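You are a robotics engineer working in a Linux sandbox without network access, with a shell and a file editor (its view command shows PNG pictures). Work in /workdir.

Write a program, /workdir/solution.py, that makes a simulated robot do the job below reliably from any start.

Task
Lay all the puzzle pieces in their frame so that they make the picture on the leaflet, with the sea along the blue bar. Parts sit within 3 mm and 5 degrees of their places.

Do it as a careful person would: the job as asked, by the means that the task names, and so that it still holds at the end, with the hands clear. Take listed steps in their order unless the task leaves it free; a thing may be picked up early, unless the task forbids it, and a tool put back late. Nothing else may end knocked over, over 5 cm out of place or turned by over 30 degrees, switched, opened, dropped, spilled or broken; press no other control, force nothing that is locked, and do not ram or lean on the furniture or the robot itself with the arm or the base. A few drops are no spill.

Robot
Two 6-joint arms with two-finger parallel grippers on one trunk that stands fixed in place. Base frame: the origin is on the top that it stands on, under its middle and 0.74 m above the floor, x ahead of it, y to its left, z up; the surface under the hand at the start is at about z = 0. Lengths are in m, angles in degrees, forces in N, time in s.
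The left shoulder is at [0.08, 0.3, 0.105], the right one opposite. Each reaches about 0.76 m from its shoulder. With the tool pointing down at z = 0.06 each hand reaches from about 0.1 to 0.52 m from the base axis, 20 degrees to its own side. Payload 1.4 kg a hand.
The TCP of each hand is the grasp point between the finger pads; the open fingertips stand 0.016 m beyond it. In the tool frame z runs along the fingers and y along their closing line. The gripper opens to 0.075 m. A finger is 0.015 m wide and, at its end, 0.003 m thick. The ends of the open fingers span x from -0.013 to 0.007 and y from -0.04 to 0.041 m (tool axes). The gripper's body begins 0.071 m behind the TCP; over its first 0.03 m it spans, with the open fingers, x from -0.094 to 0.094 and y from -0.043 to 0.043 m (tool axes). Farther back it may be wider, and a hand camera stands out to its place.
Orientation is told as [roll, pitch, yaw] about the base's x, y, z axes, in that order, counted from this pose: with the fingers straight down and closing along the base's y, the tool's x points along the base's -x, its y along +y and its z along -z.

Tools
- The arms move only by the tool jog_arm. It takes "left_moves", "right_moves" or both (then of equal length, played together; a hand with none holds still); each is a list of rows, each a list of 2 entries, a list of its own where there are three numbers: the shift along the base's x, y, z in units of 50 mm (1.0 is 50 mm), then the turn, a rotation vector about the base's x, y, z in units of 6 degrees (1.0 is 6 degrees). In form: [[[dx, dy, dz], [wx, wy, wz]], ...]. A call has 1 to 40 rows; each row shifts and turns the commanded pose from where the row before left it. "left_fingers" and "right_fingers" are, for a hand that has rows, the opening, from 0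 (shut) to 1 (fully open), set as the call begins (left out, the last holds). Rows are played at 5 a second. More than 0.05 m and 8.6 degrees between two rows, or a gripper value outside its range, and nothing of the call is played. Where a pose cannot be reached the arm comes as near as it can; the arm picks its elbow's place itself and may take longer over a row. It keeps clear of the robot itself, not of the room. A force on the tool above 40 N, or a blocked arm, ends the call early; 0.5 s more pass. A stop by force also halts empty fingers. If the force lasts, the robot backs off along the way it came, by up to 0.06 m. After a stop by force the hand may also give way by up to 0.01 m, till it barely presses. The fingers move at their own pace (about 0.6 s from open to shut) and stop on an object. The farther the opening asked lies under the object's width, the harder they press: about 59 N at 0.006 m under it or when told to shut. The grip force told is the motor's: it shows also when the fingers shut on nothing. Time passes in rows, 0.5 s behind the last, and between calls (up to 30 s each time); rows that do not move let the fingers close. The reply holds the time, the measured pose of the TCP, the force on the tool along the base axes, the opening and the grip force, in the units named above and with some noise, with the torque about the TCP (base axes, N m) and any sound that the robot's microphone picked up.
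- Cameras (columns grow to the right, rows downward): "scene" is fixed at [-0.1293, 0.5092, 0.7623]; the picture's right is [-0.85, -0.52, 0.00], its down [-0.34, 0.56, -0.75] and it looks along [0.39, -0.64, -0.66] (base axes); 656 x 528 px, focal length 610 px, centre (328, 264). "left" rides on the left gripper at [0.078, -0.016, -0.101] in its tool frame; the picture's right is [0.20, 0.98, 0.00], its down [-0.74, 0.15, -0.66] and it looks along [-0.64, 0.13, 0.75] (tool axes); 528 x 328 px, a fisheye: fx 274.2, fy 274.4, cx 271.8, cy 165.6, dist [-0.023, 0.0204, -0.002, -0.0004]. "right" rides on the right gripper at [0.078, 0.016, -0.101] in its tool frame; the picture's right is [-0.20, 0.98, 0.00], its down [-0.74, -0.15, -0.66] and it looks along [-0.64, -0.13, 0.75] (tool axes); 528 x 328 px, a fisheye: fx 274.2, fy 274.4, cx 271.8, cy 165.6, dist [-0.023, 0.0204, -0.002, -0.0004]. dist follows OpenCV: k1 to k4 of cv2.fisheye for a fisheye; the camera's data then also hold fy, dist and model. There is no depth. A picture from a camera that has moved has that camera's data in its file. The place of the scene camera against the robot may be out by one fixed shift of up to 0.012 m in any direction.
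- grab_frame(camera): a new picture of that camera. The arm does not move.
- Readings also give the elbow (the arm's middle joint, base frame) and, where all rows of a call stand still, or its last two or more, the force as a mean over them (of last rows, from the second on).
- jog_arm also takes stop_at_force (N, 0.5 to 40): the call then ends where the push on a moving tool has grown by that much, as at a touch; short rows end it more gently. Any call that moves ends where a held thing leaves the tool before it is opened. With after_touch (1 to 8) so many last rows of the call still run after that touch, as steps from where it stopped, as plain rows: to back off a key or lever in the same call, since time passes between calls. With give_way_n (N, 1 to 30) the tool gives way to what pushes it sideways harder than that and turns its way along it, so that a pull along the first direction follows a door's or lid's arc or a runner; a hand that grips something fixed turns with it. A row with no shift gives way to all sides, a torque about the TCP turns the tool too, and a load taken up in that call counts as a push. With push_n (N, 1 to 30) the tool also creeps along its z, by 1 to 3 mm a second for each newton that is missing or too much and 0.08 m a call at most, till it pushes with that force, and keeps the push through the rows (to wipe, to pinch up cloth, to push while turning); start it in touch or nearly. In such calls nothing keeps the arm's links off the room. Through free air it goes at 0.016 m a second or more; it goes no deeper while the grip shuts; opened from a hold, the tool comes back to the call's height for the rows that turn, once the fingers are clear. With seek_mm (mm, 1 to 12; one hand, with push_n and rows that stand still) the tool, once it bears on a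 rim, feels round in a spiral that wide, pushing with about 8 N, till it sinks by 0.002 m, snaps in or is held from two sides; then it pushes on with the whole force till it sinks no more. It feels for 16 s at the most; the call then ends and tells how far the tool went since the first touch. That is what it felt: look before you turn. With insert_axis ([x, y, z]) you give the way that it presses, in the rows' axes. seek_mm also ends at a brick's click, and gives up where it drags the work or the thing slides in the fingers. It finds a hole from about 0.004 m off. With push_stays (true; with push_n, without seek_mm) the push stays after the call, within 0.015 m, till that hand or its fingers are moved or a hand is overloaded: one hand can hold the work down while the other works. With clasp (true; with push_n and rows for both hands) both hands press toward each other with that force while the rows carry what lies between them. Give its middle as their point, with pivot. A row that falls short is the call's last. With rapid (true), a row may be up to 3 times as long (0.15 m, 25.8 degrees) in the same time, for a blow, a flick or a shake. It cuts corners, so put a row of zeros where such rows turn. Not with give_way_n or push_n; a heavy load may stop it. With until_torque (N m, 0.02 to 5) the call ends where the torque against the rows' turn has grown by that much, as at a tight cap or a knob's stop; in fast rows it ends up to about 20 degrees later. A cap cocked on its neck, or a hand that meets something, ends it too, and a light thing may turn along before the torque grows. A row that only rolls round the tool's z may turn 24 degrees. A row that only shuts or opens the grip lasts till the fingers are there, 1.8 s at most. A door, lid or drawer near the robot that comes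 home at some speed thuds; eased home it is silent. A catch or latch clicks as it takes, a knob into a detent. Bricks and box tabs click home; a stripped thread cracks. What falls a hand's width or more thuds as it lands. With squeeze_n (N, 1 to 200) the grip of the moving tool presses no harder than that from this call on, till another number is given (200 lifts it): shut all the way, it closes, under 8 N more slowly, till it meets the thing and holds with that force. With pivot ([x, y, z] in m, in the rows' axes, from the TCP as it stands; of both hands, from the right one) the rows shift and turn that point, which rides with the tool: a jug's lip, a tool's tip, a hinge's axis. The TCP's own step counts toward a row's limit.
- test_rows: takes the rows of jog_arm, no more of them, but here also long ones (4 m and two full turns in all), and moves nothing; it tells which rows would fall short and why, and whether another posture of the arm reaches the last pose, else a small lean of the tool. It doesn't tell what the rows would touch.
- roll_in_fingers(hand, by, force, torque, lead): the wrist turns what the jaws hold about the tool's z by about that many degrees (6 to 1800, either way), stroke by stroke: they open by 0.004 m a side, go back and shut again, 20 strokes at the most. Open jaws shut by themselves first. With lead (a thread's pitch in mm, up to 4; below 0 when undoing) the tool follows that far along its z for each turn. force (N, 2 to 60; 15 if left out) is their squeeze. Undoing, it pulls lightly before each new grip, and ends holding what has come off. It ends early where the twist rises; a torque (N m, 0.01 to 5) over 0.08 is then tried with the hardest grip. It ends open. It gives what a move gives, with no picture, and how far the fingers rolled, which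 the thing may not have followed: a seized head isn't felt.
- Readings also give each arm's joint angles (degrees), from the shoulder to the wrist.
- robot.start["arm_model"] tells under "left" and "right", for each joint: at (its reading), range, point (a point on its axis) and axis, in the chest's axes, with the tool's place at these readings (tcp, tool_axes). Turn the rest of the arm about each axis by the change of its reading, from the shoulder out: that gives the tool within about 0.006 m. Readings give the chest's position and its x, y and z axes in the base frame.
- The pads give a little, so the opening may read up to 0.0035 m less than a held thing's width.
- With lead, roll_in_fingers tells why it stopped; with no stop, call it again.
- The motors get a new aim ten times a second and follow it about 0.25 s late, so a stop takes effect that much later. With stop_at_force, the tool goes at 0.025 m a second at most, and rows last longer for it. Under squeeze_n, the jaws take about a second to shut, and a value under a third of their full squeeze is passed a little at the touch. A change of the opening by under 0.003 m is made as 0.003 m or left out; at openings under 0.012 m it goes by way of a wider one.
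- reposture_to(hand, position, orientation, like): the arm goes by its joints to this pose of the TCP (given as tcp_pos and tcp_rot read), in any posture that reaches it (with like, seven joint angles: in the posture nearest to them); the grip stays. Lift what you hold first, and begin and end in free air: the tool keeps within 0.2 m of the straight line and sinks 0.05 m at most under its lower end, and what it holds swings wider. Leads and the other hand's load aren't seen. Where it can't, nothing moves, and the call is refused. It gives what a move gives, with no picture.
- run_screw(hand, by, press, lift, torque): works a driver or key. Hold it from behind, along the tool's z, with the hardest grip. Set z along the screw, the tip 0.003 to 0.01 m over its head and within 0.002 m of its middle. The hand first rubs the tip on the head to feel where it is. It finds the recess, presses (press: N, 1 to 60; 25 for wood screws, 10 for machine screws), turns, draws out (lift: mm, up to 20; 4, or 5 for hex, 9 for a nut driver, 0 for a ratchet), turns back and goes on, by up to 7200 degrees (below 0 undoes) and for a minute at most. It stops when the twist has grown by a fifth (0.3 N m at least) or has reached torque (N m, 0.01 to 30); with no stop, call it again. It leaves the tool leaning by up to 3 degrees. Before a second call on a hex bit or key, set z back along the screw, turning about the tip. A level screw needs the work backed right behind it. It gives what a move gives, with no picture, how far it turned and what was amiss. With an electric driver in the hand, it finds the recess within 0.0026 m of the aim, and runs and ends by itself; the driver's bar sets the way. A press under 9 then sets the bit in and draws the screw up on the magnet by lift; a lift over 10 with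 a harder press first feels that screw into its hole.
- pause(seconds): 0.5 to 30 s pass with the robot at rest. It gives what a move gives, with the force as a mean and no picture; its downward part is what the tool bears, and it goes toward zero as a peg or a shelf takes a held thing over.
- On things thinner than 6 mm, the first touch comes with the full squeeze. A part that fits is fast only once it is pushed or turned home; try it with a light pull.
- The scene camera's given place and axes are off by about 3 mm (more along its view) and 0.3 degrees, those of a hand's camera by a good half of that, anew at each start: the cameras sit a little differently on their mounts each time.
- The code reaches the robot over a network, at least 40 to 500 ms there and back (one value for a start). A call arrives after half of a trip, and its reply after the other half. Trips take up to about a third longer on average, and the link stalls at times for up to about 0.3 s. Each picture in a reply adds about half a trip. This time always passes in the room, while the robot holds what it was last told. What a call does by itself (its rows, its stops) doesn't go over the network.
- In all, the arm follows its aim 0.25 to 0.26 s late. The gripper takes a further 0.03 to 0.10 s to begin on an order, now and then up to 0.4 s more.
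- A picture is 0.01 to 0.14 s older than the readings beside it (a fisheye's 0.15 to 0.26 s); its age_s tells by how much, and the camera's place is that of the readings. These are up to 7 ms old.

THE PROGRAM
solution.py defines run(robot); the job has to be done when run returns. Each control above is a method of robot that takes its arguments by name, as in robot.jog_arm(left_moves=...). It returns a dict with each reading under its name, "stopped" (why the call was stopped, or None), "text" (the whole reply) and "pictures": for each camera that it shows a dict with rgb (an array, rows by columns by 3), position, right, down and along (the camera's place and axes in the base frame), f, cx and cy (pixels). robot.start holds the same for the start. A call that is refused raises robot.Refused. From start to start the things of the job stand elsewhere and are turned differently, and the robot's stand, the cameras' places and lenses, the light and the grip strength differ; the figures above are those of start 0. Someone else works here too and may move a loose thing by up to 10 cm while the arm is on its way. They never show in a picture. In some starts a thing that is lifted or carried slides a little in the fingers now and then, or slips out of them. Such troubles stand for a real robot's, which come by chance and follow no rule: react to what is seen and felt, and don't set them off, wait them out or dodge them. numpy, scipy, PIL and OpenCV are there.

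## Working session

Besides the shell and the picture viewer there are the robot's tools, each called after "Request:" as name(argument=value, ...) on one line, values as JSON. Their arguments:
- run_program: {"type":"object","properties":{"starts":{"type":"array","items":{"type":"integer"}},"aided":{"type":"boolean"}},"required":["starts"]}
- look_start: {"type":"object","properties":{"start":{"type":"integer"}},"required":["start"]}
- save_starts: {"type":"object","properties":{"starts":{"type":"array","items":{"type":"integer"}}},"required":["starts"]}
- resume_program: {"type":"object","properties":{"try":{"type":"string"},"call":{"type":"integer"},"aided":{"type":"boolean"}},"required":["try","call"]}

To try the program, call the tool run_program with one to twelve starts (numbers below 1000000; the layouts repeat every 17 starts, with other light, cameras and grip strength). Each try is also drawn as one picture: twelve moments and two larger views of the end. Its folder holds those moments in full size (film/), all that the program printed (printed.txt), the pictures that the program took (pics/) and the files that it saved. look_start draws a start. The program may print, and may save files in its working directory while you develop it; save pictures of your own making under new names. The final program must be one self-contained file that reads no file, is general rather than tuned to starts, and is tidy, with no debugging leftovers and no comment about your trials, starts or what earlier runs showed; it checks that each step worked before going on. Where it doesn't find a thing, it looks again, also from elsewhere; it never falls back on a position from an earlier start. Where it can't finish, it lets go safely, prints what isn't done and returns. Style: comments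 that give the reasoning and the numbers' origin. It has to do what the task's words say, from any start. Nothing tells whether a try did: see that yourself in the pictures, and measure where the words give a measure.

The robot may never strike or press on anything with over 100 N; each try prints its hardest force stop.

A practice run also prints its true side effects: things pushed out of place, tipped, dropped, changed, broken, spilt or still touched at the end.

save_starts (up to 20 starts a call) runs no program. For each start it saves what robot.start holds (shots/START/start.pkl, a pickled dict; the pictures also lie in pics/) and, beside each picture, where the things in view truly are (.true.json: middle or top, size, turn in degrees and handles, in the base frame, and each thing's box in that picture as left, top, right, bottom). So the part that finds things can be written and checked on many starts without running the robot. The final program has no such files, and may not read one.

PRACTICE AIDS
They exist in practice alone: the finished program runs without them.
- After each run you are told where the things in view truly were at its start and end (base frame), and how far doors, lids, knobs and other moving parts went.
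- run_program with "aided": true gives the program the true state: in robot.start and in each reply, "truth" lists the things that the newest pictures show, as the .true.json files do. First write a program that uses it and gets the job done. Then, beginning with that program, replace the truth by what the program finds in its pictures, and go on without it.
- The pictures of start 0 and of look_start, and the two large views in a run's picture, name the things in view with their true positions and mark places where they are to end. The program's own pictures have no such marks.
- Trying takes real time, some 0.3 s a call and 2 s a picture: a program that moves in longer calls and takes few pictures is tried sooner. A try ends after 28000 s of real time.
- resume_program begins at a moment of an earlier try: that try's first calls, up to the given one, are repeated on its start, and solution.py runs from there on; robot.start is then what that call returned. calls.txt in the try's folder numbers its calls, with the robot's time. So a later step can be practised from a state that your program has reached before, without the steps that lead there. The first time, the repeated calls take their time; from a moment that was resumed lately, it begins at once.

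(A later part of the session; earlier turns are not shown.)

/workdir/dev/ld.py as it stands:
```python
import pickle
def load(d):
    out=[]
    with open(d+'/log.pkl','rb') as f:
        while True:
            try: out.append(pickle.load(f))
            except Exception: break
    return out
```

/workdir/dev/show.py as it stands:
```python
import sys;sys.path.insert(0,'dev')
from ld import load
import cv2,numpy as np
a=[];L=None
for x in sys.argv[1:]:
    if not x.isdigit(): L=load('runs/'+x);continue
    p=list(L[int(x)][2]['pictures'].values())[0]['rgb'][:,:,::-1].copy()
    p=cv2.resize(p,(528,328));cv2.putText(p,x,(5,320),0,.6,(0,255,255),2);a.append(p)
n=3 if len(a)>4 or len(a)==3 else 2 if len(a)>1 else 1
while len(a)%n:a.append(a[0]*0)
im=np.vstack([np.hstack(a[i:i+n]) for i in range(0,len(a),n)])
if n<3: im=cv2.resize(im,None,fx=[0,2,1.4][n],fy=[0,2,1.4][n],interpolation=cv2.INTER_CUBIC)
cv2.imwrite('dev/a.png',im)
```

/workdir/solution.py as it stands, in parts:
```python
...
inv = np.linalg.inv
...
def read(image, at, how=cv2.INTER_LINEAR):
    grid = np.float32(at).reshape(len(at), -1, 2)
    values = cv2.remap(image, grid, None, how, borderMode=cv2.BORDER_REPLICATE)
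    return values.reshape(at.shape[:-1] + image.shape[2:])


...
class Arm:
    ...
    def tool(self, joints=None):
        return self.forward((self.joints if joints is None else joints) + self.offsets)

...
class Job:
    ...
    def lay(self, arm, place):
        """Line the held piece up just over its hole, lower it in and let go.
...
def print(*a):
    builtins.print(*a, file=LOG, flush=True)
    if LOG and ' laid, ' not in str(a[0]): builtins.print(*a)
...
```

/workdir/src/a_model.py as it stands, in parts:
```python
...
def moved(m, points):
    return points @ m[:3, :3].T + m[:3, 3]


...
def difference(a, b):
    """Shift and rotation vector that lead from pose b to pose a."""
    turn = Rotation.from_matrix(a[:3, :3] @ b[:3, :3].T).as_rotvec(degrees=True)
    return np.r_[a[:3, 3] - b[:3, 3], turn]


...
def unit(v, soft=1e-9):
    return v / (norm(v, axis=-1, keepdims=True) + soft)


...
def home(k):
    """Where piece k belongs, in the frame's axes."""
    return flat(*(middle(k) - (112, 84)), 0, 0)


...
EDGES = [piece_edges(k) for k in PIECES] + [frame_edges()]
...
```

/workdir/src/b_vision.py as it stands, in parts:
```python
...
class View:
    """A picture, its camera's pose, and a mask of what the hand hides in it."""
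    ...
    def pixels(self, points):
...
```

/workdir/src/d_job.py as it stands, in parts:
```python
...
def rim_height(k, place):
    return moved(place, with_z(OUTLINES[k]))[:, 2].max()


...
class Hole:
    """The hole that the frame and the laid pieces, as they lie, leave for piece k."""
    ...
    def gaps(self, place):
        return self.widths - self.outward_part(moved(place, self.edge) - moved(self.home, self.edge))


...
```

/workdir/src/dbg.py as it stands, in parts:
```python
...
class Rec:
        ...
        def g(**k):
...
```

```bash
cd /workdir && for s in 110 122; do grep -m1 -B112 "does not go" runs/013_start$s/debug.txt | grep -E "  try|  dip|trim|IN after|does not|BLOCKED|LAY|  go" | head -36 | cut -c1-150; echo; done
```

```text
[91 190]   go r [ 477.8  -595.54   75.  ] err [-0.86 -5.7  -5.07  0.26  0.06 -0.5 ] dq [-0.69  1.18 -1.12  0.07  0.21  0.18] 
[94 197]   go r [ 470.05 -591.53   36.03] err [-1.15 -0.89 -0.71 -0.07 -0.07 -0.11] dq [-0.14 -0.26  0.65 -0.49 -0.03  0.03] X
[96 202]   go r [ 477.22 -589.68   37.7 ] err [-2.61  0.77 -2.32  0.3   0.31 -0.1 ] dq [-0.09 -0.28  0.96 -0.26  0.14 -0.02] X
[99 204] LAY 3 right [ 261.85 -281.29   13.96] q [ 25.03   2.2   38.68 -31.7  -10.32  57.63]
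[101 209]   go r [ 262.75 -276.4    75.  ] err [-0.32  1.54 -0.09  0.1   0.22  0.07] dq [ 0.26  0.2  -0.19  0.16  0.21 -0.16] 
[102 209]   try 0 height 42.2 top 43.2 miss 11.58 spare -10.07 room 0.56 tilt 9.0 [-3.25  2.65 42.24  1.41  0.66 -0.22]
[103 214]   go r [ 262.52 -277.58   43.62] err [ 0.65  1.29 -0.02  0.17 -0.   -0.03] dq [ 0.11  0.18 -0.23  0.    0.17 -0.12] X
[104 214]   try 1 height 11.8 top 12.7 miss 2.25 spare -1.62 room 0.56 tilt 2.6 [-2.43  1.57 11.84 -0.97  0.75  0.38]
[105 219]   go r [ 262.93 -278.35   42.77] err [ 0.86  0.7   1.26  0.13  0.12 -0.12] dq [-0.07  0.18 -0.52  0.4   0.17 -0.03] X
[106 219]   try 2 height 12.0 top 12.9 miss 0.38 spare 0.12 room 0.56 tilt 0.9 [-1.06  3.15 11.99  1.2   0.67 -0.04]
[107 223]   trim [ 0.   0.   0.   0.1 -0.   0. ] dq [-0.02 -0.02 -0.01  0.13  0.01  0.08]
[108 223]   try 3 height 12.3 top 13.0 miss 1.06 spare 0.32 room 0.56 tilt 1.0 [-0.57  2.1  12.3   0.82  0.66 -0.01]
[109 227]   trim [ 0.    0.    0.   -0.18 -0.    0.  ] dq [-0.04  0.04 -0.01  0.15 -0.01  0.04]
[110 227]   try 4 height 12.3 top 13.1 miss 1.03 spare 0.34 room 0.56 tilt 1.0 [-0.61  2.14 12.33  0.82  0.74 -0.02]
[111 232]   trim [ 0.    0.    0.   -0.17 -0.    0.  ] dq [-0.02 -0.01  0.03  0.08 -0.04 -0.06]
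[112 232]   try 5 height 12.2 top 13.0 miss 0.82 spare 0.40 room 0.56 tilt 1.0 [-0.68  2.31 12.24  0.9   0.59 -0.03]
[113 236]   trim [ 0.    0.    0.   -0.12 -0.    0.  ] dq [-0.05 -0.02  0.03 -0.1  -0.02 -0.01]
[114 236]   try 6 height 12.0 top 12.8 miss 0.45 spare 0.07 room 0.56 tilt 1.0 [-1.1   3.23 11.98  1.11  0.63 -0.05]
[115 240]   trim [ 0.    0.    0.    0.12 -0.    0.  ] dq [ 0.04 -0.02  0.02 -0.05  0.05  0.04]
[116 240]   try 7 height 12.2 top 13.0 miss 0.23 spare 0.30 room 0.56 tilt 1.1 [-0.91  2.83 12.17  0.94  0.83 -0.05]
[117 242]   dip 2.73 dq [-0.   -0.66 -0.15  0.17 -0.24 -0.03] lead 1.11
[118 242]   try 8 height 6.1 top 6.5 miss 0.61 spare 0.11 room 0.56 tilt 0.5 [ 0.41  0.88  6.15  0.31  0.52 -0.  ]
[119 244]   dip 0.63 dq [-0.06  0.07 -0.45  0.45 -0.04  0.01] lead 1.76
[120 244]   try 9 height 5.5 top 5.7 miss 0.76 spare 0.11 room 0.56 tilt 0.6 [ 0.56  0.68  5.47 -0.39 -0.1  -0.06]
[121 246]   dip 0.4 dq [ 0.07 -0.11 -0.18  0.17 -0.07 -0.03] lead 1.69
[122 246]   try 10 height 5.8 top 7.0 miss 0.79 spare 0.28 room 0.56 tilt 2.0 [ 0.73  0.72  5.79 -1.15  1.29 -0.14]
[122 246]   BLOCKED
[123 249]   dip -2.13 dq [-0.01  0.43  0.06 -0.   -0.07 -0.03] lead 1.12
[124 253]   go r [ 261.63 -279.51   43.55] err [ 2.31  1.24 -0.23  0.27 -0.21 -0.21] dq [-0.11  0.35 -0.4  -0.24  0.16 -0.08] X
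[125 253]   try 11 height 11.5 top 13.5 miss 3.12 spare -2.31 room 0.56 tilt 2.0 [-2.09  5.14 11.47  1.55  2.76 -0.49]
[126 258]   go r [ 261.14 -278.94   42.45] err [ 0.81  0.86  0.08  0.12 -0.05 -0.03] dq [ 0.03  0.14 -0.21 -0.01  0.09 -0.05] X
[127 258]   try 12 height 10.7 top 12.0 miss 1.42 spare -0.98 room 0.56 tilt 0.4 [-1.72  3.27 10.75  1.61  0.98 -0.09]
[128 262]   trim [ 0.    0.    0.    0.28 -0.13  0.  ] dq [-0.04 -0.01 -0.06 -0.03  0.02 -0.  ]
[129 262]   try 13 height 11.2 top 12.1 miss 0.28 spare 0.35 room 0.56 tilt 0.5 [-0.79  2.77 11.2   1.46  0.53 -0.06]
[130 264]   dip 2.51 dq [-0.07 -1.01 -0.35  0.31 -0.11  0.  ] lead 1.1
[131 264]   try 14 height 8.6 top 8.7 miss 0.46 spare 0.44 room 0.56 tilt 0.8 [ 0.11  1.54  8.56  0.24  0.1  -0.03]

[214 398]   IN after 4 height 4.0 top 4.6 [ 0.06 -1.03  4.01 -0.87  0.39 -0.02]
[216 401]   go l [323.87 283.51  75.  ] err [ 0.57  0.51  2.69 -0.1  -0.3   0.1 ] dq [ 0.15 -0.3  -0.34  0.32 -0.03 -0.05] 
[220 408]   go l [210.08 585.94  75.56] err [-2.59  0.63  1.35  0.18 -0.4  -0.11] dq [ 0.51 -0.55  0.38 -0.18 -0.26 -0.62] 
[223 415]   go l [209.   586.32  35.91] err [-0.37  1.31  1.24  0.35 -0.14  0.02] dq [ 0.13 -0.22 -0.04 -0.11  0.05 -0.11] X
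[226 417] LAY 0 left [211.82 285.55  13.98] q [-14.12 -14.96  48.75 -33.7   -2.29 -34.87]
[228 424]   go l [213.95 283.18  75.  ] err [-3.76 -0.39 -0.33 -0.15  0.22 -0.44] dq [-0.32 -0.7   0.55  0.32 -0.2  -0.12] 
[229 424]   try 0 height 37.8 top 38.1 miss 18.90 spare -17.87 room 0.25 tilt 10.4 [ 0.42 -2.06 37.76  0.1  -0.57 -0.54]
[230 429]   go l [213.35 282.9   48.04] err [-0.53  0.57 -0.71  0.07  0.16 -0.1 ] dq [ 0.09  0.06  0.15 -0.04  0.02 -0.19] X
[231 429]   try 1 height 10.0 top 11.6 miss 1.75 spare -1.23 room 0.25 tilt 1.0 [ 0.17  0.01  9.97  2.22 -0.34 -0.2 ]
[232 439]   trim [ 0.    0.    0.   -0.34  0.16  0.31] dq [-0.14  0.06 -0.03  0.05  0.04  0.03]
[233 439]   try 2 height 10.1 top 11.8 miss 0.77 spare -0.25 room 0.25 tilt 0.8 [ 0.31  0.97 10.1   2.39 -0.35 -0.02]
[234 444]   trim [ 0.    0.    0.   -0.14  0.1   0.15] dq [ 0.03  0.08 -0.06  0.2  -0.04 -0.07]
[235 444]   try 3 height 10.1 top 11.8 miss 0.63 spare -0.06 room 0.25 tilt 0.9 [ 0.36  1.15 10.05  2.43 -0.31 -0.12]
[236 448]   trim [ 0.    0.    0.   -0.1   0.12  0.25] dq [ 0.13 -0.15  0.06 -0.01 -0.   -0.07]
[237 448]   try 4 height 10.2 top 12.0 miss 0.34 spare 0.21 room 0.25 tilt 0.8 [ 0.04  1.58 10.21  2.47 -0.08  0.03]
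[238 450]   dip 3.08 dq [ 0.05 -0.58 -0.03  0.05  0.01 -0.08] lead 0.91
[239 450]   try 5 height 5.3 top 5.6 miss 0.52 spare 0.17 room 0.25 tilt 0.6 [-0.82 -1.52  5.25 -0.07  0.63 -0.04]
[240 453]   dip 0.43 dq [-0.16 -0.22 -0.08  0.04  0.11  0.16] lead 1.49
[241 453]   try 6 height 5.0 top 5.4 miss 0.43 spare 0.10 room 0.25 tilt 0.3 [-0.82 -1.45  5.03 -0.27  0.44 -0.09]
[242 455]   dip 0.33 dq [-0.05  0.16 -0.26  0.19 -0.08 -0.15] lead 1.71
[243 455]   try 7 height 5.0 top 5.6 miss 0.52 spare -0.10 room 0.25 tilt 0.5 [-0.81 -1.22  5.   -0.72  0.56 -0.11]
[243 455]   BLOCKED
[244 457]   dip -3.14 dq [-0.1  -0.44 -0.1  -0.07  0.02  0.15] lead 0.93
[245 462]   go l [214.33 283.26  47.83] err [-0.91 -0.52  0.08 -0.13 -0.22  0.03] dq [-0.16 -0.46  0.25 -0.04 -0.06  0.19] X
[246 462]   try 8 height 10.9 top 12.9 miss 1.82 spare -1.24 room 0.25 tilt 0.9 [ 0.84  0.5  10.9   2.59 -0.95 -0.08]
[247 466]   trim [ 0.    0.    0.   -0.32  0.3   0.2 ] dq [-0.1   0.   -0.04 -0.19 -0.02  0.42]
[248 466]   try 9 height 11.0 top 13.3 miss 1.78 spare -1.18 room 0.25 tilt 0.9 [ 1.9   2.75 10.96  3.16 -1.1   0.31]
[249 470]   trim [ 0.    0.    0.    0.23  0.36 -0.21] dq [-0.05  0.06 -0.05 -0.09 -0.03 -0.05]
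[250 470]   try 10 height 11.1 top 13.5 miss 0.48 spare -0.31 room 0.25 tilt 1.0 [ 0.6   2.54 11.13  3.17 -0.66 -0.05]
[251 475]   trim [0.   0.   0.   0.08 0.07 0.17] dq [-0.09 -0.02  0.    0.01  0.01  0.32]
[252 475]   try 11 height 11.2 top 13.5 miss 0.63 spare -0.02 room 0.25 tilt 0.9 [ 0.79  1.93 11.25  3.05 -0.55  0.3 ]
[253 477]   dip 3.71 dq [-0.25 -0.72 -0.14  0.21  0.08  0.01] lead 0.91
[254 477]   try 12 height 5.2 top 5.5 miss 0.44 spare 0.07 room 0.25 tilt 0.6 [-0.26 -1.55  5.21  0.13  0.45  0.28]
[255 484]   dip 0.41 dq [-0.05  0.35 -0.34  0.17  0.02  0.05] lead 1.63
[256 484]   try 13 height 5.1 top 5.6 miss 0.34 spare 0.21 room 0.25 tilt 0.6 [-0.25 -1.37  5.06 -0.73  0.5   0.25]
[257 486]   dip 0.34 dq [-0.01 -0.06 -0.13  0.08  0.02  0.01] lead 1.28
```

```bash
cd /workdir && cat dev/sync.py | head -20; cat > dev/replay.py <<'EOF'
# replay a recorded run through its own solution.py, collecting lay data
import sys, pickle, os, numpy as np, io, contextlib
os.environ['OMP_NUM_THREADS']='1'
d=sys.argv[1]
def it(d):
    with open(d+'/log.pkl','rb') as f:
        while True:
            try: yield pickle.load(f)
            except EOFError: return
class R:
    class Refused(Exception): pass
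    def __init__(s): s.g=it(d); s.start=next(s.g)[2]; s.n=0
    def __getattr__(s,n):
        def f(**k):
            m,kk,o=next(s.g); s.n+=1
            assert m==n,(s.n,m,n)
            return o
        return f
src=open(d+'/solution.py').read().split('# ---- development only')[0]
G={'__name__':'sol'}; exec(src,G)
import traceback; G['traceback']=traceback
out=[]; r=R()
def debug(*a):
    t=str(a[0]); L=sys._getframe(1).f_locals
    if t.startswith('  try') or t.startswith('  IN'):
        job,arm=L['self'],L['arm']; F=np.linalg.inv(L['frame'])
        out.append(dict(kind='IN' if 'IN' in t else 'try',n=r.n,k=L['k'],attempt=L['attempt'],dips=L['dips'],piece=F@L['piece'],cam=F@arm.tool()@arm.mount,tool=F@arm.tool(),laid=dict(job.laid),arm=arm.name,
            pic=L['view'].lens if L['dips'] else None, width=arm.width))
    elif t.startswith('  BLOCKED'): out[-1]['kind']='BLOCKED'
    elif t.startswith('  laid?'):
        out.append(dict(kind='laid',n=r.n,k=L['k'],piece=L['place'],free=np.linalg.inv(L['frame'])@L['free'].pose,cam=np.linalg.inv(L['frame'])@L['view'].camera,laid=dict(L['self'].laid)))
G['debug']=debug
try:
    with contextlib.redirect_stdout(io.StringIO()): G['run'](r)
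except (AssertionError,StopIteration) as e: print('diverged',e)
pickle.dump(out,open(d+'/lay.pkl','wb')); print(d,r.n,len(out))
EOF
export OMP_NUM_THREADS=1 OPENBLAS_NUM_THREADS=1; (ls -d runs/013_* | xargs -P2 -n1 python3 dev/replay.py) 2>&1 | tail -30
```

```text
import sys,numpy as np,pickle
sys.path.insert(0,'/workdir'); sys.path.insert(0,'/workdir/dev')
import solution as S
def it(d):
    f=open(d+'/log.pkl','rb')
    while True:
        try: yield pickle.load(f)
        except EOFError: return
def data(d):
    out=[]
    for i,(n,a,r) in enumerate(it(d)):
        if n=='start':
            class R: start=r
            arms={k:S.Arm(R,k,np.zeros(6)) for k in ('left','right')}
            sent={k:arms[k].read_tool.copy() for k in arms}
        if n=='jog_arm':
            for k in arms:
                rows=a.get(k+'_moves')
                if not rows: continue
                qs=[]
runs/013_start106 458 127
runs/013_start109 452 115
runs/013_start102 589 172
runs/013_start111 364 102
runs/013_start112 423 109
runs/013_start110 738 223
runs/013_start115 464 116
runs/013_start117 526 124
runs/013_start118 406 108
runs/013_start120 473 114
runs/013_start122 456 139
runs/013_start121 458 138
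```

```bash
cd /workdir && cat > dev/an1.py <<'EOF'
import sys,pickle,glob,numpy as np
sys.path.insert(0,'/workdir'); import solution as S
np.set_printoptions(precision=2,suppress=True,linewidth=200)
A=[]
for d in sorted(glob.glob('runs/013_*')):
    L=pickle.load(open(d+'/lay.pkl','rb')); rows=[]
    for a,b in zip(L,L[1:]):
        if a['kind']=='IN' and b['kind']=='laid' and a['k']!=12 and b['piece'] is not None:
            v=S.unit(a['piece'][:2,3]-a['cam'][:2,3]); w=v[::-1]*(-1,1)
            dd=b['piece'][:2,3]-a['piece'][:2,3]
            fin=[x for x in L if x['kind']=='laid' and x['k']==a['k']][-1]
            d2=fin['piece'][:2,3]-a['piece'][:2,3]
            rows.append([dd@v,dd@w,*dd,d2@v,d2@w,b['free'][2,3]])
    rows=np.array(rows);A.append(rows)
    bl=[(round(x['piece'][2,3],1),round(S.rim_height(x['k'],x['piece']),1)) for x in L if x['kind']=='BLOCKED']
    print(d[-3:],rows.mean(0),rows.std(0)[:2], np.array(bl).mean(0) if bl else '')
A=np.concatenate(A);print(A.mean(0),A.std(0))
EOF
python3 dev/an1.py
```

```text
102 [-0.03  0.01 -0.01  0.06 -0.33 -0.21 -1.03] [0.32 0.13] [6.26 8.76]
106 [ 0.09 -0.11  0.15  0.19  0.15  0.01 -0.48] [0.42 0.17] [5.07 7.47]
109 [ 0.06 -0.03  0.02  0.01 -0.17  0.2  -0.23] [0.33 0.13] 
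110 [ 0.03 -0.03  0.09  0.11  0.04  0.13 -0.18] [0.33 0.15] [6.81 8.19]
111 [ 0.12 -0.06  0.14  0.14 -0.18 -0.08 -0.49] [0.38 0.2 ] 
112 [ 0.05 -0.13  0.03  0.18 -0.15 -0.2  -0.4 ] [0.36 0.23] [4.65 6.65]
115 [ 0.08 -0.01  0.1   0.1   0.04  0.26 -0.1 ] [0.27 0.25] [5.1  6.17]
117 [ 0.06 -0.01  0.11  0.12 -0.09  0.16 -0.16] [0.27 0.22] [5.1  7.04]
118 [ 0.06  0.03  0.13  0.11  0.09 -0.08 -0.31] [0.34 0.1 ] [6.2  6.85]
120 [ 0.13 -0.03  0.1   0.03  0.13 -0.14 -0.13] [0.27 0.09] 
121 [ 0.2   0.03  0.12  0.12  0.31 -0.24  0.04] [0.33 0.16] [5.35 6.6 ]
122 [ 0.11  0.01  0.01  0.07 -0.09  0.02  0.05] [0.15 0.17] [5.  5.6]
[ 0.08 -0.03  0.08  0.1  -0.02 -0.01 -0.28] [0.33 0.18 0.24 0.27 0.48 0.47 0.78]
```

```bash
cd /workdir && cat > dev/an2.py <<'EOF'
import sys,pickle,glob,numpy as np,cv2
sys.path.insert(0,'/workdir'); import solution as S
np.set_printoptions(precision=2,suppress=True,linewidth=200)
ims=[]
for d in sorted(glob.glob('runs/013_*')):
    L=pickle.load(open(d+'/lay.pkl','rb')); done=set()
    for i,x in enumerate(L):
        if x['kind']=='BLOCKED':
            j=i
            while L[j-1].get('dips'): j-=1
            seq=L[j:i+1]
            h=S.Hole(x['k'],x['laid']); g=h.gaps(seq[0]['piece']); w=g.argmin()
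            print(d[-3:],x['k'],x['n'],'room %.2f'%h.room,'view',S.unit(x['piece'][:2,3]-x['cam'][:2,3]),'tight',h.edge[w,:2].round(),h.outward[w].round(1),' | '.join('%.1f/%.1f g%.2f t%s'%(y['piece'][2,3],S.rim_height(y['k'],y['piece']),h.gaps(y['piece']).min(),S.difference(y['piece'],S.home(x['k']))[3:5].round(1)) for y in seq))
EOF
python3 dev/an2.py
```

```text
102 1 62 room 0.98 view [-0.98  0.18] tight [-40.   9.] [-0.9  0.5] 7.6/9.5 g-1.81 t[-0.7  2.8]
102 1 70 room 0.98 view [-0.98  0.22] tight [-37.  11.] [-0.2  1. ] 6.6/10.4 g-0.77 t[0.6 5.3]
102 1 77 room 0.98 view [-0.97  0.24] tight [-27. -26.] [-1.  0.] 6.7/10.7 g-1.28 t[0.3 5.7]
102 1 120 room 0.98 view [-1.   -0.01] tight [-37.  11.] [-0.2  1. ] 5.7/7.9 g-0.17 t[-0.5  3.2]
102 1 129 room 0.98 view [-1.    0.02] tight [-28.  11.] [-0.8  0.6] 5.6/8.1 g-0.63 t[-0.7  3.6]
102 1 142 room 0.98 view [-1.    0.05] tight [-29.  10.] [-0.8  0.6] 5.8/7.3 g0.12 t[0.4 2. ] | 5.8/7.6 g-0.25 t[-0.4  2.5]
102 1 155 room 0.98 view [-1.    0.07] tight [-37.  11.] [-0.2  1. ] 6.5/7.4 g-0.33 t[0.3 1.2] | 5.8/7.0 g-0.18 t[-0.2  1.7] | 5.8/7.1 g-0.35 t[-0.5  1.9]
106 10 291 room 0.46 view [-0.98  0.17] tight [ 12. -26.] [ 1.  -0.1] 6.1/6.4 g0.35 t[0.3 0.4] | 5.3/7.0 g0.33 t[0.4 2.4]
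106 10 302 room 0.68 view [-0.99  0.16] tight [  2. -22.] [-0.9  0.5] 6.4/6.8 g0.40 t[-0.1  0.5] | 6.3/7.3 g0.12 t[-0.3  1.4] | 5.6/7.4 g0.06 t[-0.6  2.5]
106 10 313 room 0.82 view [-0.99  0.16] tight [-37.   3.] [-0.2  1. ] 6.0/7.0 g0.21 t[-0.2  1.4] | 5.6/7.4 g-0.13 t[-0.6  2.4] | 4.3/8.0 g-0.18 t[-1.1  5.1]
110 3 122 room 0.56 view [-0.88  0.47] tight [-29.  -1.] [-0.8  0.6] 6.1/6.5 g0.04 t[0.3 0.5] | 5.5/5.7 g0.35 t[-0.4 -0.1] | 5.8/7.0 g0.37 t[-1.2  1.3]
110 3 135 room 0.56 view [-0.86  0.52] tight [-36.   0.] [-0.2  1. ] 8.6/8.7 g-0.56 t[0.2 0.1] | 8.8/9.7 g-0.58 t[-1.2 -0.7] | 8.9/10.6 g-0.63 t[-2.3 -1.4]
110 3 147 room 0.56 view [-0.85  0.52] tight [-29.  -1.] [-0.8  0.6] 8.4/9.2 g-0.45 t[0.7 1. ] | 8.7/9.4 g-0.23 t[-1.2  0.3] | 8.8/10.0 g-0.27 t[-2.3 -0.1]
110 3 188 room 0.56 view [-0.98 -0.2 ] tight [-38.  -2.] [-0.9  0.5] 6.0/7.5 g-0.55 t[1.4 1.8]
110 3 201 room 0.56 view [-0.97 -0.23] tight [27. 26.] [ 1. -0.] 8.1/8.6 g0.40 t[-0.9  0. ] | 6.3/7.8 g-0.53 t[-0.3  2.2]
110 3 208 room 0.56 view [-0.98 -0.21] tight [-38.  -2.] [-0.9  0.5] 6.9/7.8 g-1.11 t[0.4 1.3]
110 3 217 room 0.56 view [-0.98 -0.18] tight [-27. -26.] [-1.  0.] 5.7/7.6 g-0.82 t[1.8 2.3]
110 2 356 room -0.33 view [-0.16  0.99] tight [-36. -10.] [-0.2 -1. ] 6.3/6.8 g-0.66 t[-1.   0.1] | 6.2/7.0 g-0.73 t[-1.5  0.2] | 6.1/7.2 g-0.69 t[-2.1  0.3]
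112 3 104 room 0.82 view [-0.5   0.87] tight [-28.   0.] [-0.8  0.6] 6.2/7.0 g0.35 t[1.1 0.4] | 4.6/7.6 g0.15 t[2.9 3.4]
112 5 164 room 0.57 view [-0.86 -0.51] tight [  0. -36.] [ 1.  -0.2] 5.2/5.6 g-0.02 t[-0.5 -0.3] | 5.2/5.6 g-0.06 t[-0.6 -0.4] | 4.7/5.7 g-0.03 t[-1.4  0.1]
115 1 280 room 0.11 view [0.62 0.79] tight [26. 27.] [-0.  1.] 4.7/5.5 g-0.02 t[0.6 1. ]
115 1 291 room 0.28 view [0.64 0.77] tight [25.  0.] [-0.5 -0.9] 5.5/6.5 g-0.79 t[-1.7  0.4]
115 1 310 room 0.35 view [0.59 0.81] tight [26. 27.] [-0.  1.] 6.5/7.3 g0.31 t[ 1.  -0.6] | 6.2/6.9 g-0.01 t[ 0.8 -0.7] | 5.1/6.5 g-1.06 t[2.1 1. ]
117 1 57 room 0.83 view [-0.92  0.4 ] tight [-27.  26.] [-1. -0.] 6.0/7.3 g0.05 t[-0.3  1.8] | 4.1/7.9 g0.25 t[0.  5.3]
117 1 66 room 0.83 view [-0.88  0.47] tight [-28.  11.] [-0.8  0.6] 6.6/7.0 g-0.28 t[0.4 0.6] | 4.4/7.3 g-0.28 t[0.1 4. ]
117 1 73 room 0.83 view [-0.84  0.54] tight [-40.   9.] [-0.9  0.5] 6.0/6.8 g-0.10 t[0.6 1. ] | 4.9/6.9 g-0.09 t[0.6 2.6]
117 7 223 room 0.53 view [-0.72  0.69] tight [-17.  -8.] [-0.9  0.5] 6.4/6.5 g0.28 t[0.1 0. ] | 6.2/6.4 g0.26 t[-0.3 -0. ] | 6.2/6.7 g0.27 t[-0.7  0.3]
117 7 236 room 0.54 view [-0.71  0.7 ] tight [-17.  -8.] [-0.9  0.5] 6.6/6.9 g0.23 t[0.5 0.1] | 6.4/6.7 g0.21 t[0.3 0.5] | 5.9/6.4 g0.14 t[-0.   0.9]
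118 3 145 room 1.02 view [0.55 0.83] tight [-31.  -1.] [0.5 0.9] 6.9/7.3 g0.25 t[ 0.7 -0.2] | 6.2/6.6 g0.24 t[0.  0.5] | 6.1/6.9 g0.33 t[-0.5  1.1]
118 3 154 room 1.03 view [0.57 0.82] tight [-33.  -0.] [0.5 0.9] 7.0/7.6 g-0.14 t[ 1.  -0.3] | 6.7/6.9 g-0.19 t[ 0.3 -0.2] | 6.3/6.8 g-0.08 t[-0.9  0.1]
121 3 115 room 0.73 view [-0.09  1.  ] tight [11. 19.] [-1.   0.2] 5.4/5.9 g0.70 t[-0.5  0.5] | 4.9/5.7 g0.53 t[-1.3  0.2] | 5.1/6.0 g0.47 t[-1.8 -0.1]
121 3 140 room 0.77 view [-0.17  0.99] tight [-31.  -9.] [ 0.5 -0.9] 5.6/7.2 g0.73 t[-1.2 -2.1]
122 0 243 room 0.25 view [0.63 0.78] tight [ 26. -27.] [ 0. -1.] 5.3/5.6 g-0.34 t[-0.1  0.6] | 5.0/5.4 g-0.31 t[-0.3  0.4] | 5.0/5.6 g-0.15 t[-0.7  0.6]
122 0 258 room 0.25 view [0.61 0.79] tight [-26. -27.] [ 0. -1.] 5.2/5.5 g-0.46 t[0.1 0.4] | 5.1/5.6 g-0.36 t[-0.7  0.5] | 5.0/5.6 g-0.27 t[-0.9  0.4]
```

```bash
cd /workdir && awk '/LAY 1 /{c++} c==1' runs/013_start102/debug.txt | head -52 | cut -c1-150; python3 dev/show.py 013_start102 60 62 140 142
```

```text
[41 83] LAY 1 right [ 218.18 -215.98   13.99] q [ 38.96 -11.57  46.46 -33.5   -0.34  53.97]
[43 89]   go r [ 218.19 -214.91   75.  ] err [-4.91  0.25 -0.2   0.16  0.8  -0.34] dq [ 0.37 -0.3   0.24  0.57  0.64 -0.7 ] 
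[44 89]   grip 1 [-0.26 -0.24  0.19 -0.15 -0.03  0.07] [ 0.82 -0.28 20.67] 0.84 11.2
[44 89]   frame [ 273.83 -244.31   14.11] [-89.17   0.34   0.46   0.96   0.96] [0.13 0.35 0.23]
[44 89]   try 0 height 40.2 top 41.0 miss 19.42 spare -17.95 room 0.98 tilt 10.5 [-1.54 -4.15 40.25 -1.01  0.54 -0.44]
[45 94]   go r [ 218.86 -214.54   45.7 ] err [-0.98 -0.3   0.17 -0.09  0.11  0.04] dq [ 0.11 -0.1   0.04  0.2   0.   -0.07] X
[46 94]   grip 1 [-0.14 -0.    0.31  0.34 -0.    0.01] [ 0.68 -0.28 20.98] 0.86 11.2
[46 94]   frame [ 274.81 -243.54   12.92] [-89.16   1.07   0.43   0.93   0.93] [0.16 0.43 0.42]
[46 94]   try 1 height 13.0 top 13.9 miss 3.24 spare -1.32 room 0.98 tilt 0.9 [-1.24  0.63 12.99  0.99  1.01  0.01]
[47 99]   trim [ 0.    0.    0.   -0.64 -0.22  0.  ] dq [ 0.04 -0.01 -0.02  0.06  0.02  0.06]
[48 99]   grip 1 [ 0.67  0.25 -1.03 -0.2   0.9   0.17] [ 1.35 -0.03 19.96] 0.94 11.2
[48 99]   frame [ 275.2  -242.36   13.94] [-89.21   0.26   0.47   0.93   0.93] [0.11 0.39 0.28]
[48 99]   try 2 height 12.4 top 13.6 miss 1.62 spare 0.19 room 0.98 tilt 0.9 [-0.87  2.45 12.37  2.16  0.43  0.  ]
[49 104]   trim [ 0.    0.    0.   -0.24  0.25  0.  ] dq [ 0.04 -0.05  0.04 -0.06  0.02 -0.04]
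[50 104]   grip 1 [-0.02  0.01 -0.07  0.01 -0.27 -0.04] [ 1.33 -0.02 19.89] 0.91 11.2
[50 104]   frame [ 275.16 -242.67   13.98] [-89.12   0.27   0.47   0.91   0.91] [0.11 0.38 0.29]
[50 104]   try 3 height 12.1 top 13.7 miss 0.67 spare -0.17 room 0.98 tilt 0.8 [-2.92  2.93 12.13  2.22  1.04 -0.01]
[51 108]   trim [ 0.    0.    0.    0.11 -0.15  0.  ] dq [ 0.01 -0.06  0.04 -0.2  -0.05 -0.  ]
[52 108]   grip 1 [-0.07 -0.03  0.14  0.07  0.05  0.04] [ 1.25 -0.05 20.03] 0.92 11.2
[52 108]   frame [ 275.03 -242.54   13.93] [-89.11   0.32   0.47   0.89   0.9 ] [0.11 0.38 0.29]
[52 108]   try 4 height 12.2 top 13.8 miss 0.78 spare -0.41 room 0.98 tilt 0.8 [-2.58  3.66 12.2   2.43  0.9  -0.05]
[53 112]   trim [0.  0.  0.  0.2 0.  0. ] dq [-0.04  0.02  0.02 -0.1  -0.02  0.04]
[54 112]   grip 1 [ 0.06  0.01 -0.05 -0.18  0.13  0.03] [ 1.32 -0.04 19.98] 0.92 11.2
[54 112]   frame [ 275.04 -242.73   13.95] [-89.15   0.18   0.47   0.91   0.91] [0.11 0.38 0.28]
[54 112]   try 5 height 12.0 top 13.5 miss 0.37 spare 0.04 room 0.98 tilt 0.9 [-2.15  3.22 12.03  2.28  0.72 -0.04]
[55 117]   trim [0.   0.   0.   0.09 0.09 0.  ] dq [ 0.01  0.02 -0.05  0.16 -0.06 -0.01]
[56 117]   grip 1 [-0.02  0.02  0.02  0.23  0.   -0.01] [ 1.3  -0.02 20.  ] 0.94 11.2
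[56 117]   frame [ 275.04 -242.6    13.89] [-89.12   0.26   0.47   0.91   0.91] [0.11 0.4  0.29]
[56 117]   try 6 height 12.3 top 13.7 miss 0.94 spare 0.91 room 0.98 tilt 1.0 [-1.68  2.45 12.34  2.22  0.58 -0.05]
[57 121]   trim [ 0.    0.    0.   -0.14  0.    0.  ] dq [-0.14  0.01 -0.03 -0.11  0.04  0.04]
[58 121]   grip 1 [ 0.01 -0.03 -0.02 -0.12 -0.1   0.02] [ 1.31 -0.05 19.98] 0.92 11.2
[58 121]   frame [ 275.04 -242.89   14.01] [-89.22   0.19   0.47   0.9    0.91] [0.11 0.38 0.29]
[58 121]   try 7 height 12.2 top 13.8 miss 0.72 spare -0.35 room 0.98 tilt 0.8 [-2.46  3.6  12.21  2.35  0.9  -0.07]
[59 126]   trim [0.   0.   0.   0.18 0.1  0.  ] dq [ 0.21  0.02  0.03 -0.07  0.02 -0.11]
[60 126]   grip 1 [ 0.01  0.01 -0.    0.1  -0.05 -0.  ] [ 1.32 -0.04 19.98] 0.9 11.2
[60 126]   frame [ 275.01 -242.34   13.97] [-89.14   0.26   0.47   0.9    0.9 ] [0.11 0.38 0.29]
[60 126]   try 8 height 12.1 top 13.6 miss 0.55 spare 0.54 room 0.98 tilt 0.8 [-2.41  2.45 12.13  2.18  1.   -0.02]
[61 128]   dip 3.14 dq [-0.08 -0.91 -0.09  0.05 -0.12  0.07] lead 1.0
[62 128]   grip 1 [-0.72 -0.04  0.37 -0.81 -3.46  0.28] [ 0.59 -0.08 20.35] 0.91 11.2
[62 128]   frame [ 274.55 -243.32   12.74] [-88.9    0.65   0.43   0.93   0.92] [0.15 0.44 0.34]
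[62 128]   try 9 height 7.6 top 9.5 miss 1.50 spare -0.96 room 0.98 tilt 2.4 [-2.03  1.26  7.55 -0.66  2.79 -0.56]
[62 128]   BLOCKED
[63 133]   go r [ 219.37 -213.23   43.47] err [-0.37 -0.65 -0.04  0.09  0.02  0.01] dq [-0.13 -0.22  0.16  0.01  0.08  0.14] X
[64 133]   grip 1 [ 0.11  0.07 -0.33  0.29 -0.14  0.26] [ 0.7  -0.01 20.02] 0.94 11.2
[64 133]   frame [ 275.26 -243.11   13.85] [-89.31   0.31   0.45   0.91   0.91] [0.11 0.41 0.35]
[64 133]   try 10 height 9.9 top 11.9 miss 1.38 spare 0.79 room 0.98 tilt 1.4 [-0.81  1.16  9.91  2.26  1.81  0.19]
[65 137]   trim [ 0.    0.    0.   -0.27 -0.   -0.  ] dq [ 0.2   0.01  0.01 -0.1  -0.03  0.01]
[66 137]   grip 1 [ 0.04  0.04 -0.02 -0.02  0.16 -0.08] [ 0.74  0.03 20.  ] 0.93 11.2
[66 137]   frame [ 275.22 -242.25   13.81] [-89.04   0.3    0.46   0.92   0.92] [0.11 0.4  0.32]
[66 137]   try 11 height 9.8 top 11.9 miss 0.50 spare -0.09 room 0.98 tilt 1.3 [-1.8   2.33  9.8   2.52  1.89  0.25]
[67 142]   trim [ 0.    0.    0.    0.06 -0.   -0.  ] dq [ 0.   -0.03  0.02  0.09 -0.02 -0.01]
[68 142]   grip 1 [ 0.03 -0.03 -0.02 -0.08 -0.03  0.04] [ 0.77 -0.01 19.97] 0.93 11.2
```

View /workdir/dev/a.png

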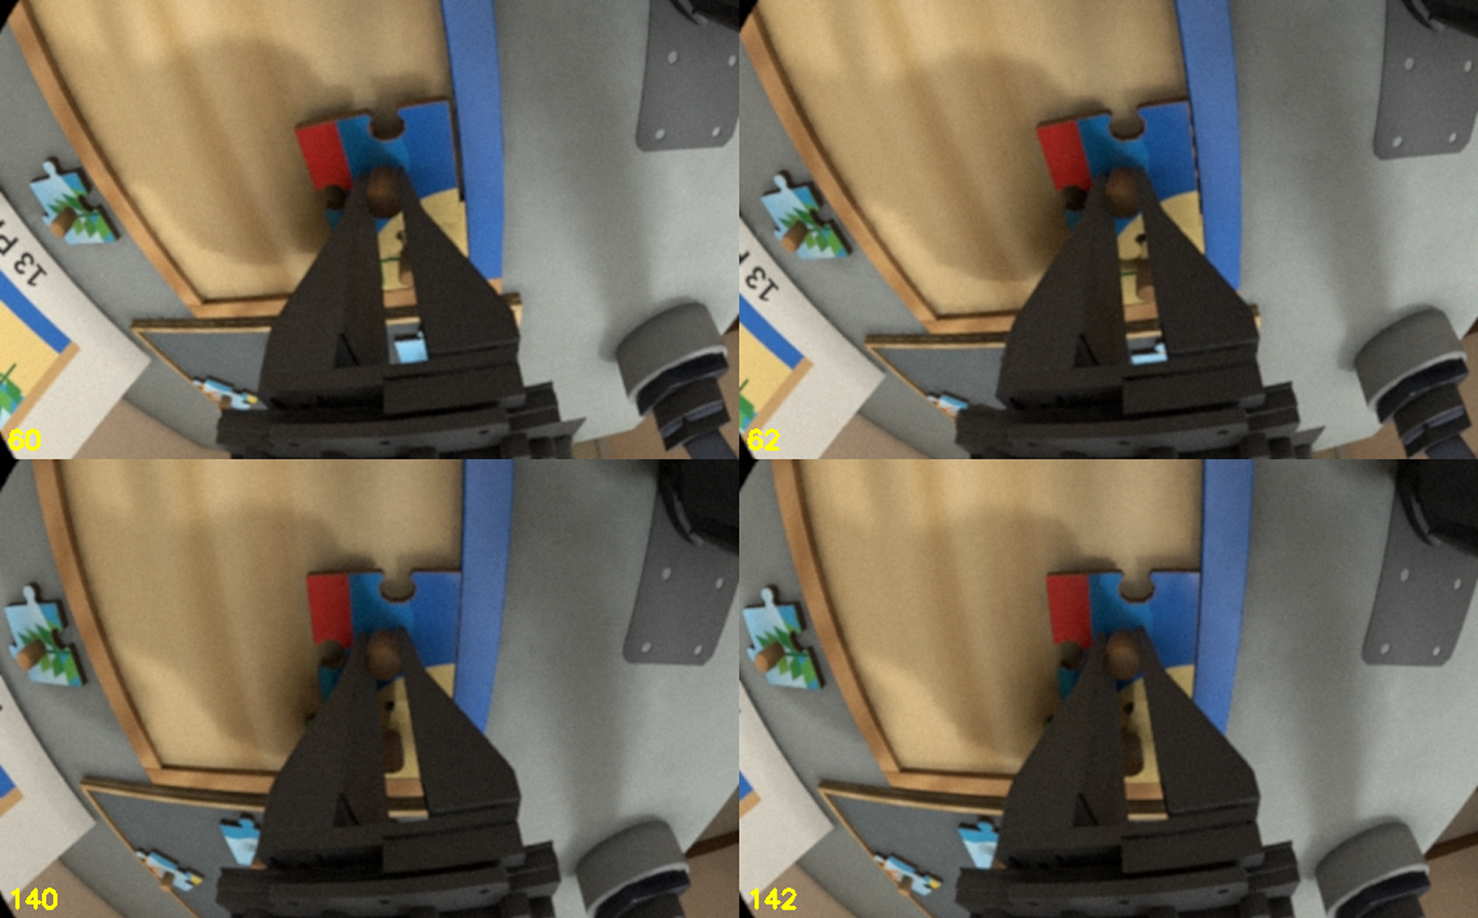

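```bash
cd /workdir && cat > dev/ov.py <<'EOF'
import sys,pickle,numpy as np,cv2
sys.path.insert(0,'/workdir'); import solution as S
ims=[];Z=2.5
for s,n in zip(sys.argv[1::2],sys.argv[2::2]):
    x=[x for x in pickle.load(open(f'runs/{s}/lay.pkl','rb')) if x['n']==int(n)][0]
    v=S.View(x['pic'],x['cam'])
    im=cv2.resize(x['pic']['rgb'][:260,:,::-1],None,fx=Z,fy=Z,interpolation=cv2.INTER_CUBIC)
    im=cv2.convertScaleAbs(im,alpha=1.3)
    for k,m,c in [(13,np.eye(4),(0,0,255))]+[(k,m,(0,255,0)) for k,m in x['laid'].items()]+[(x['k'],x['piece'],(255,0,255))]:
        E=S.EDGES[k]
        for p in v.pixels(S.moved(m,E.points[E.walls]))[::2]: cv2.circle(im,tuple(np.int32(((p+.5)*Z-.5)*8)),7,c,-1,cv2.LINE_AA,3)
    ims.append(im)
cv2.imwrite('dev/a.png',np.vstack(ims))
EOF
python3 dev/ov.py 013_start110 131 013_start102 142
```

```text
(no output)
```

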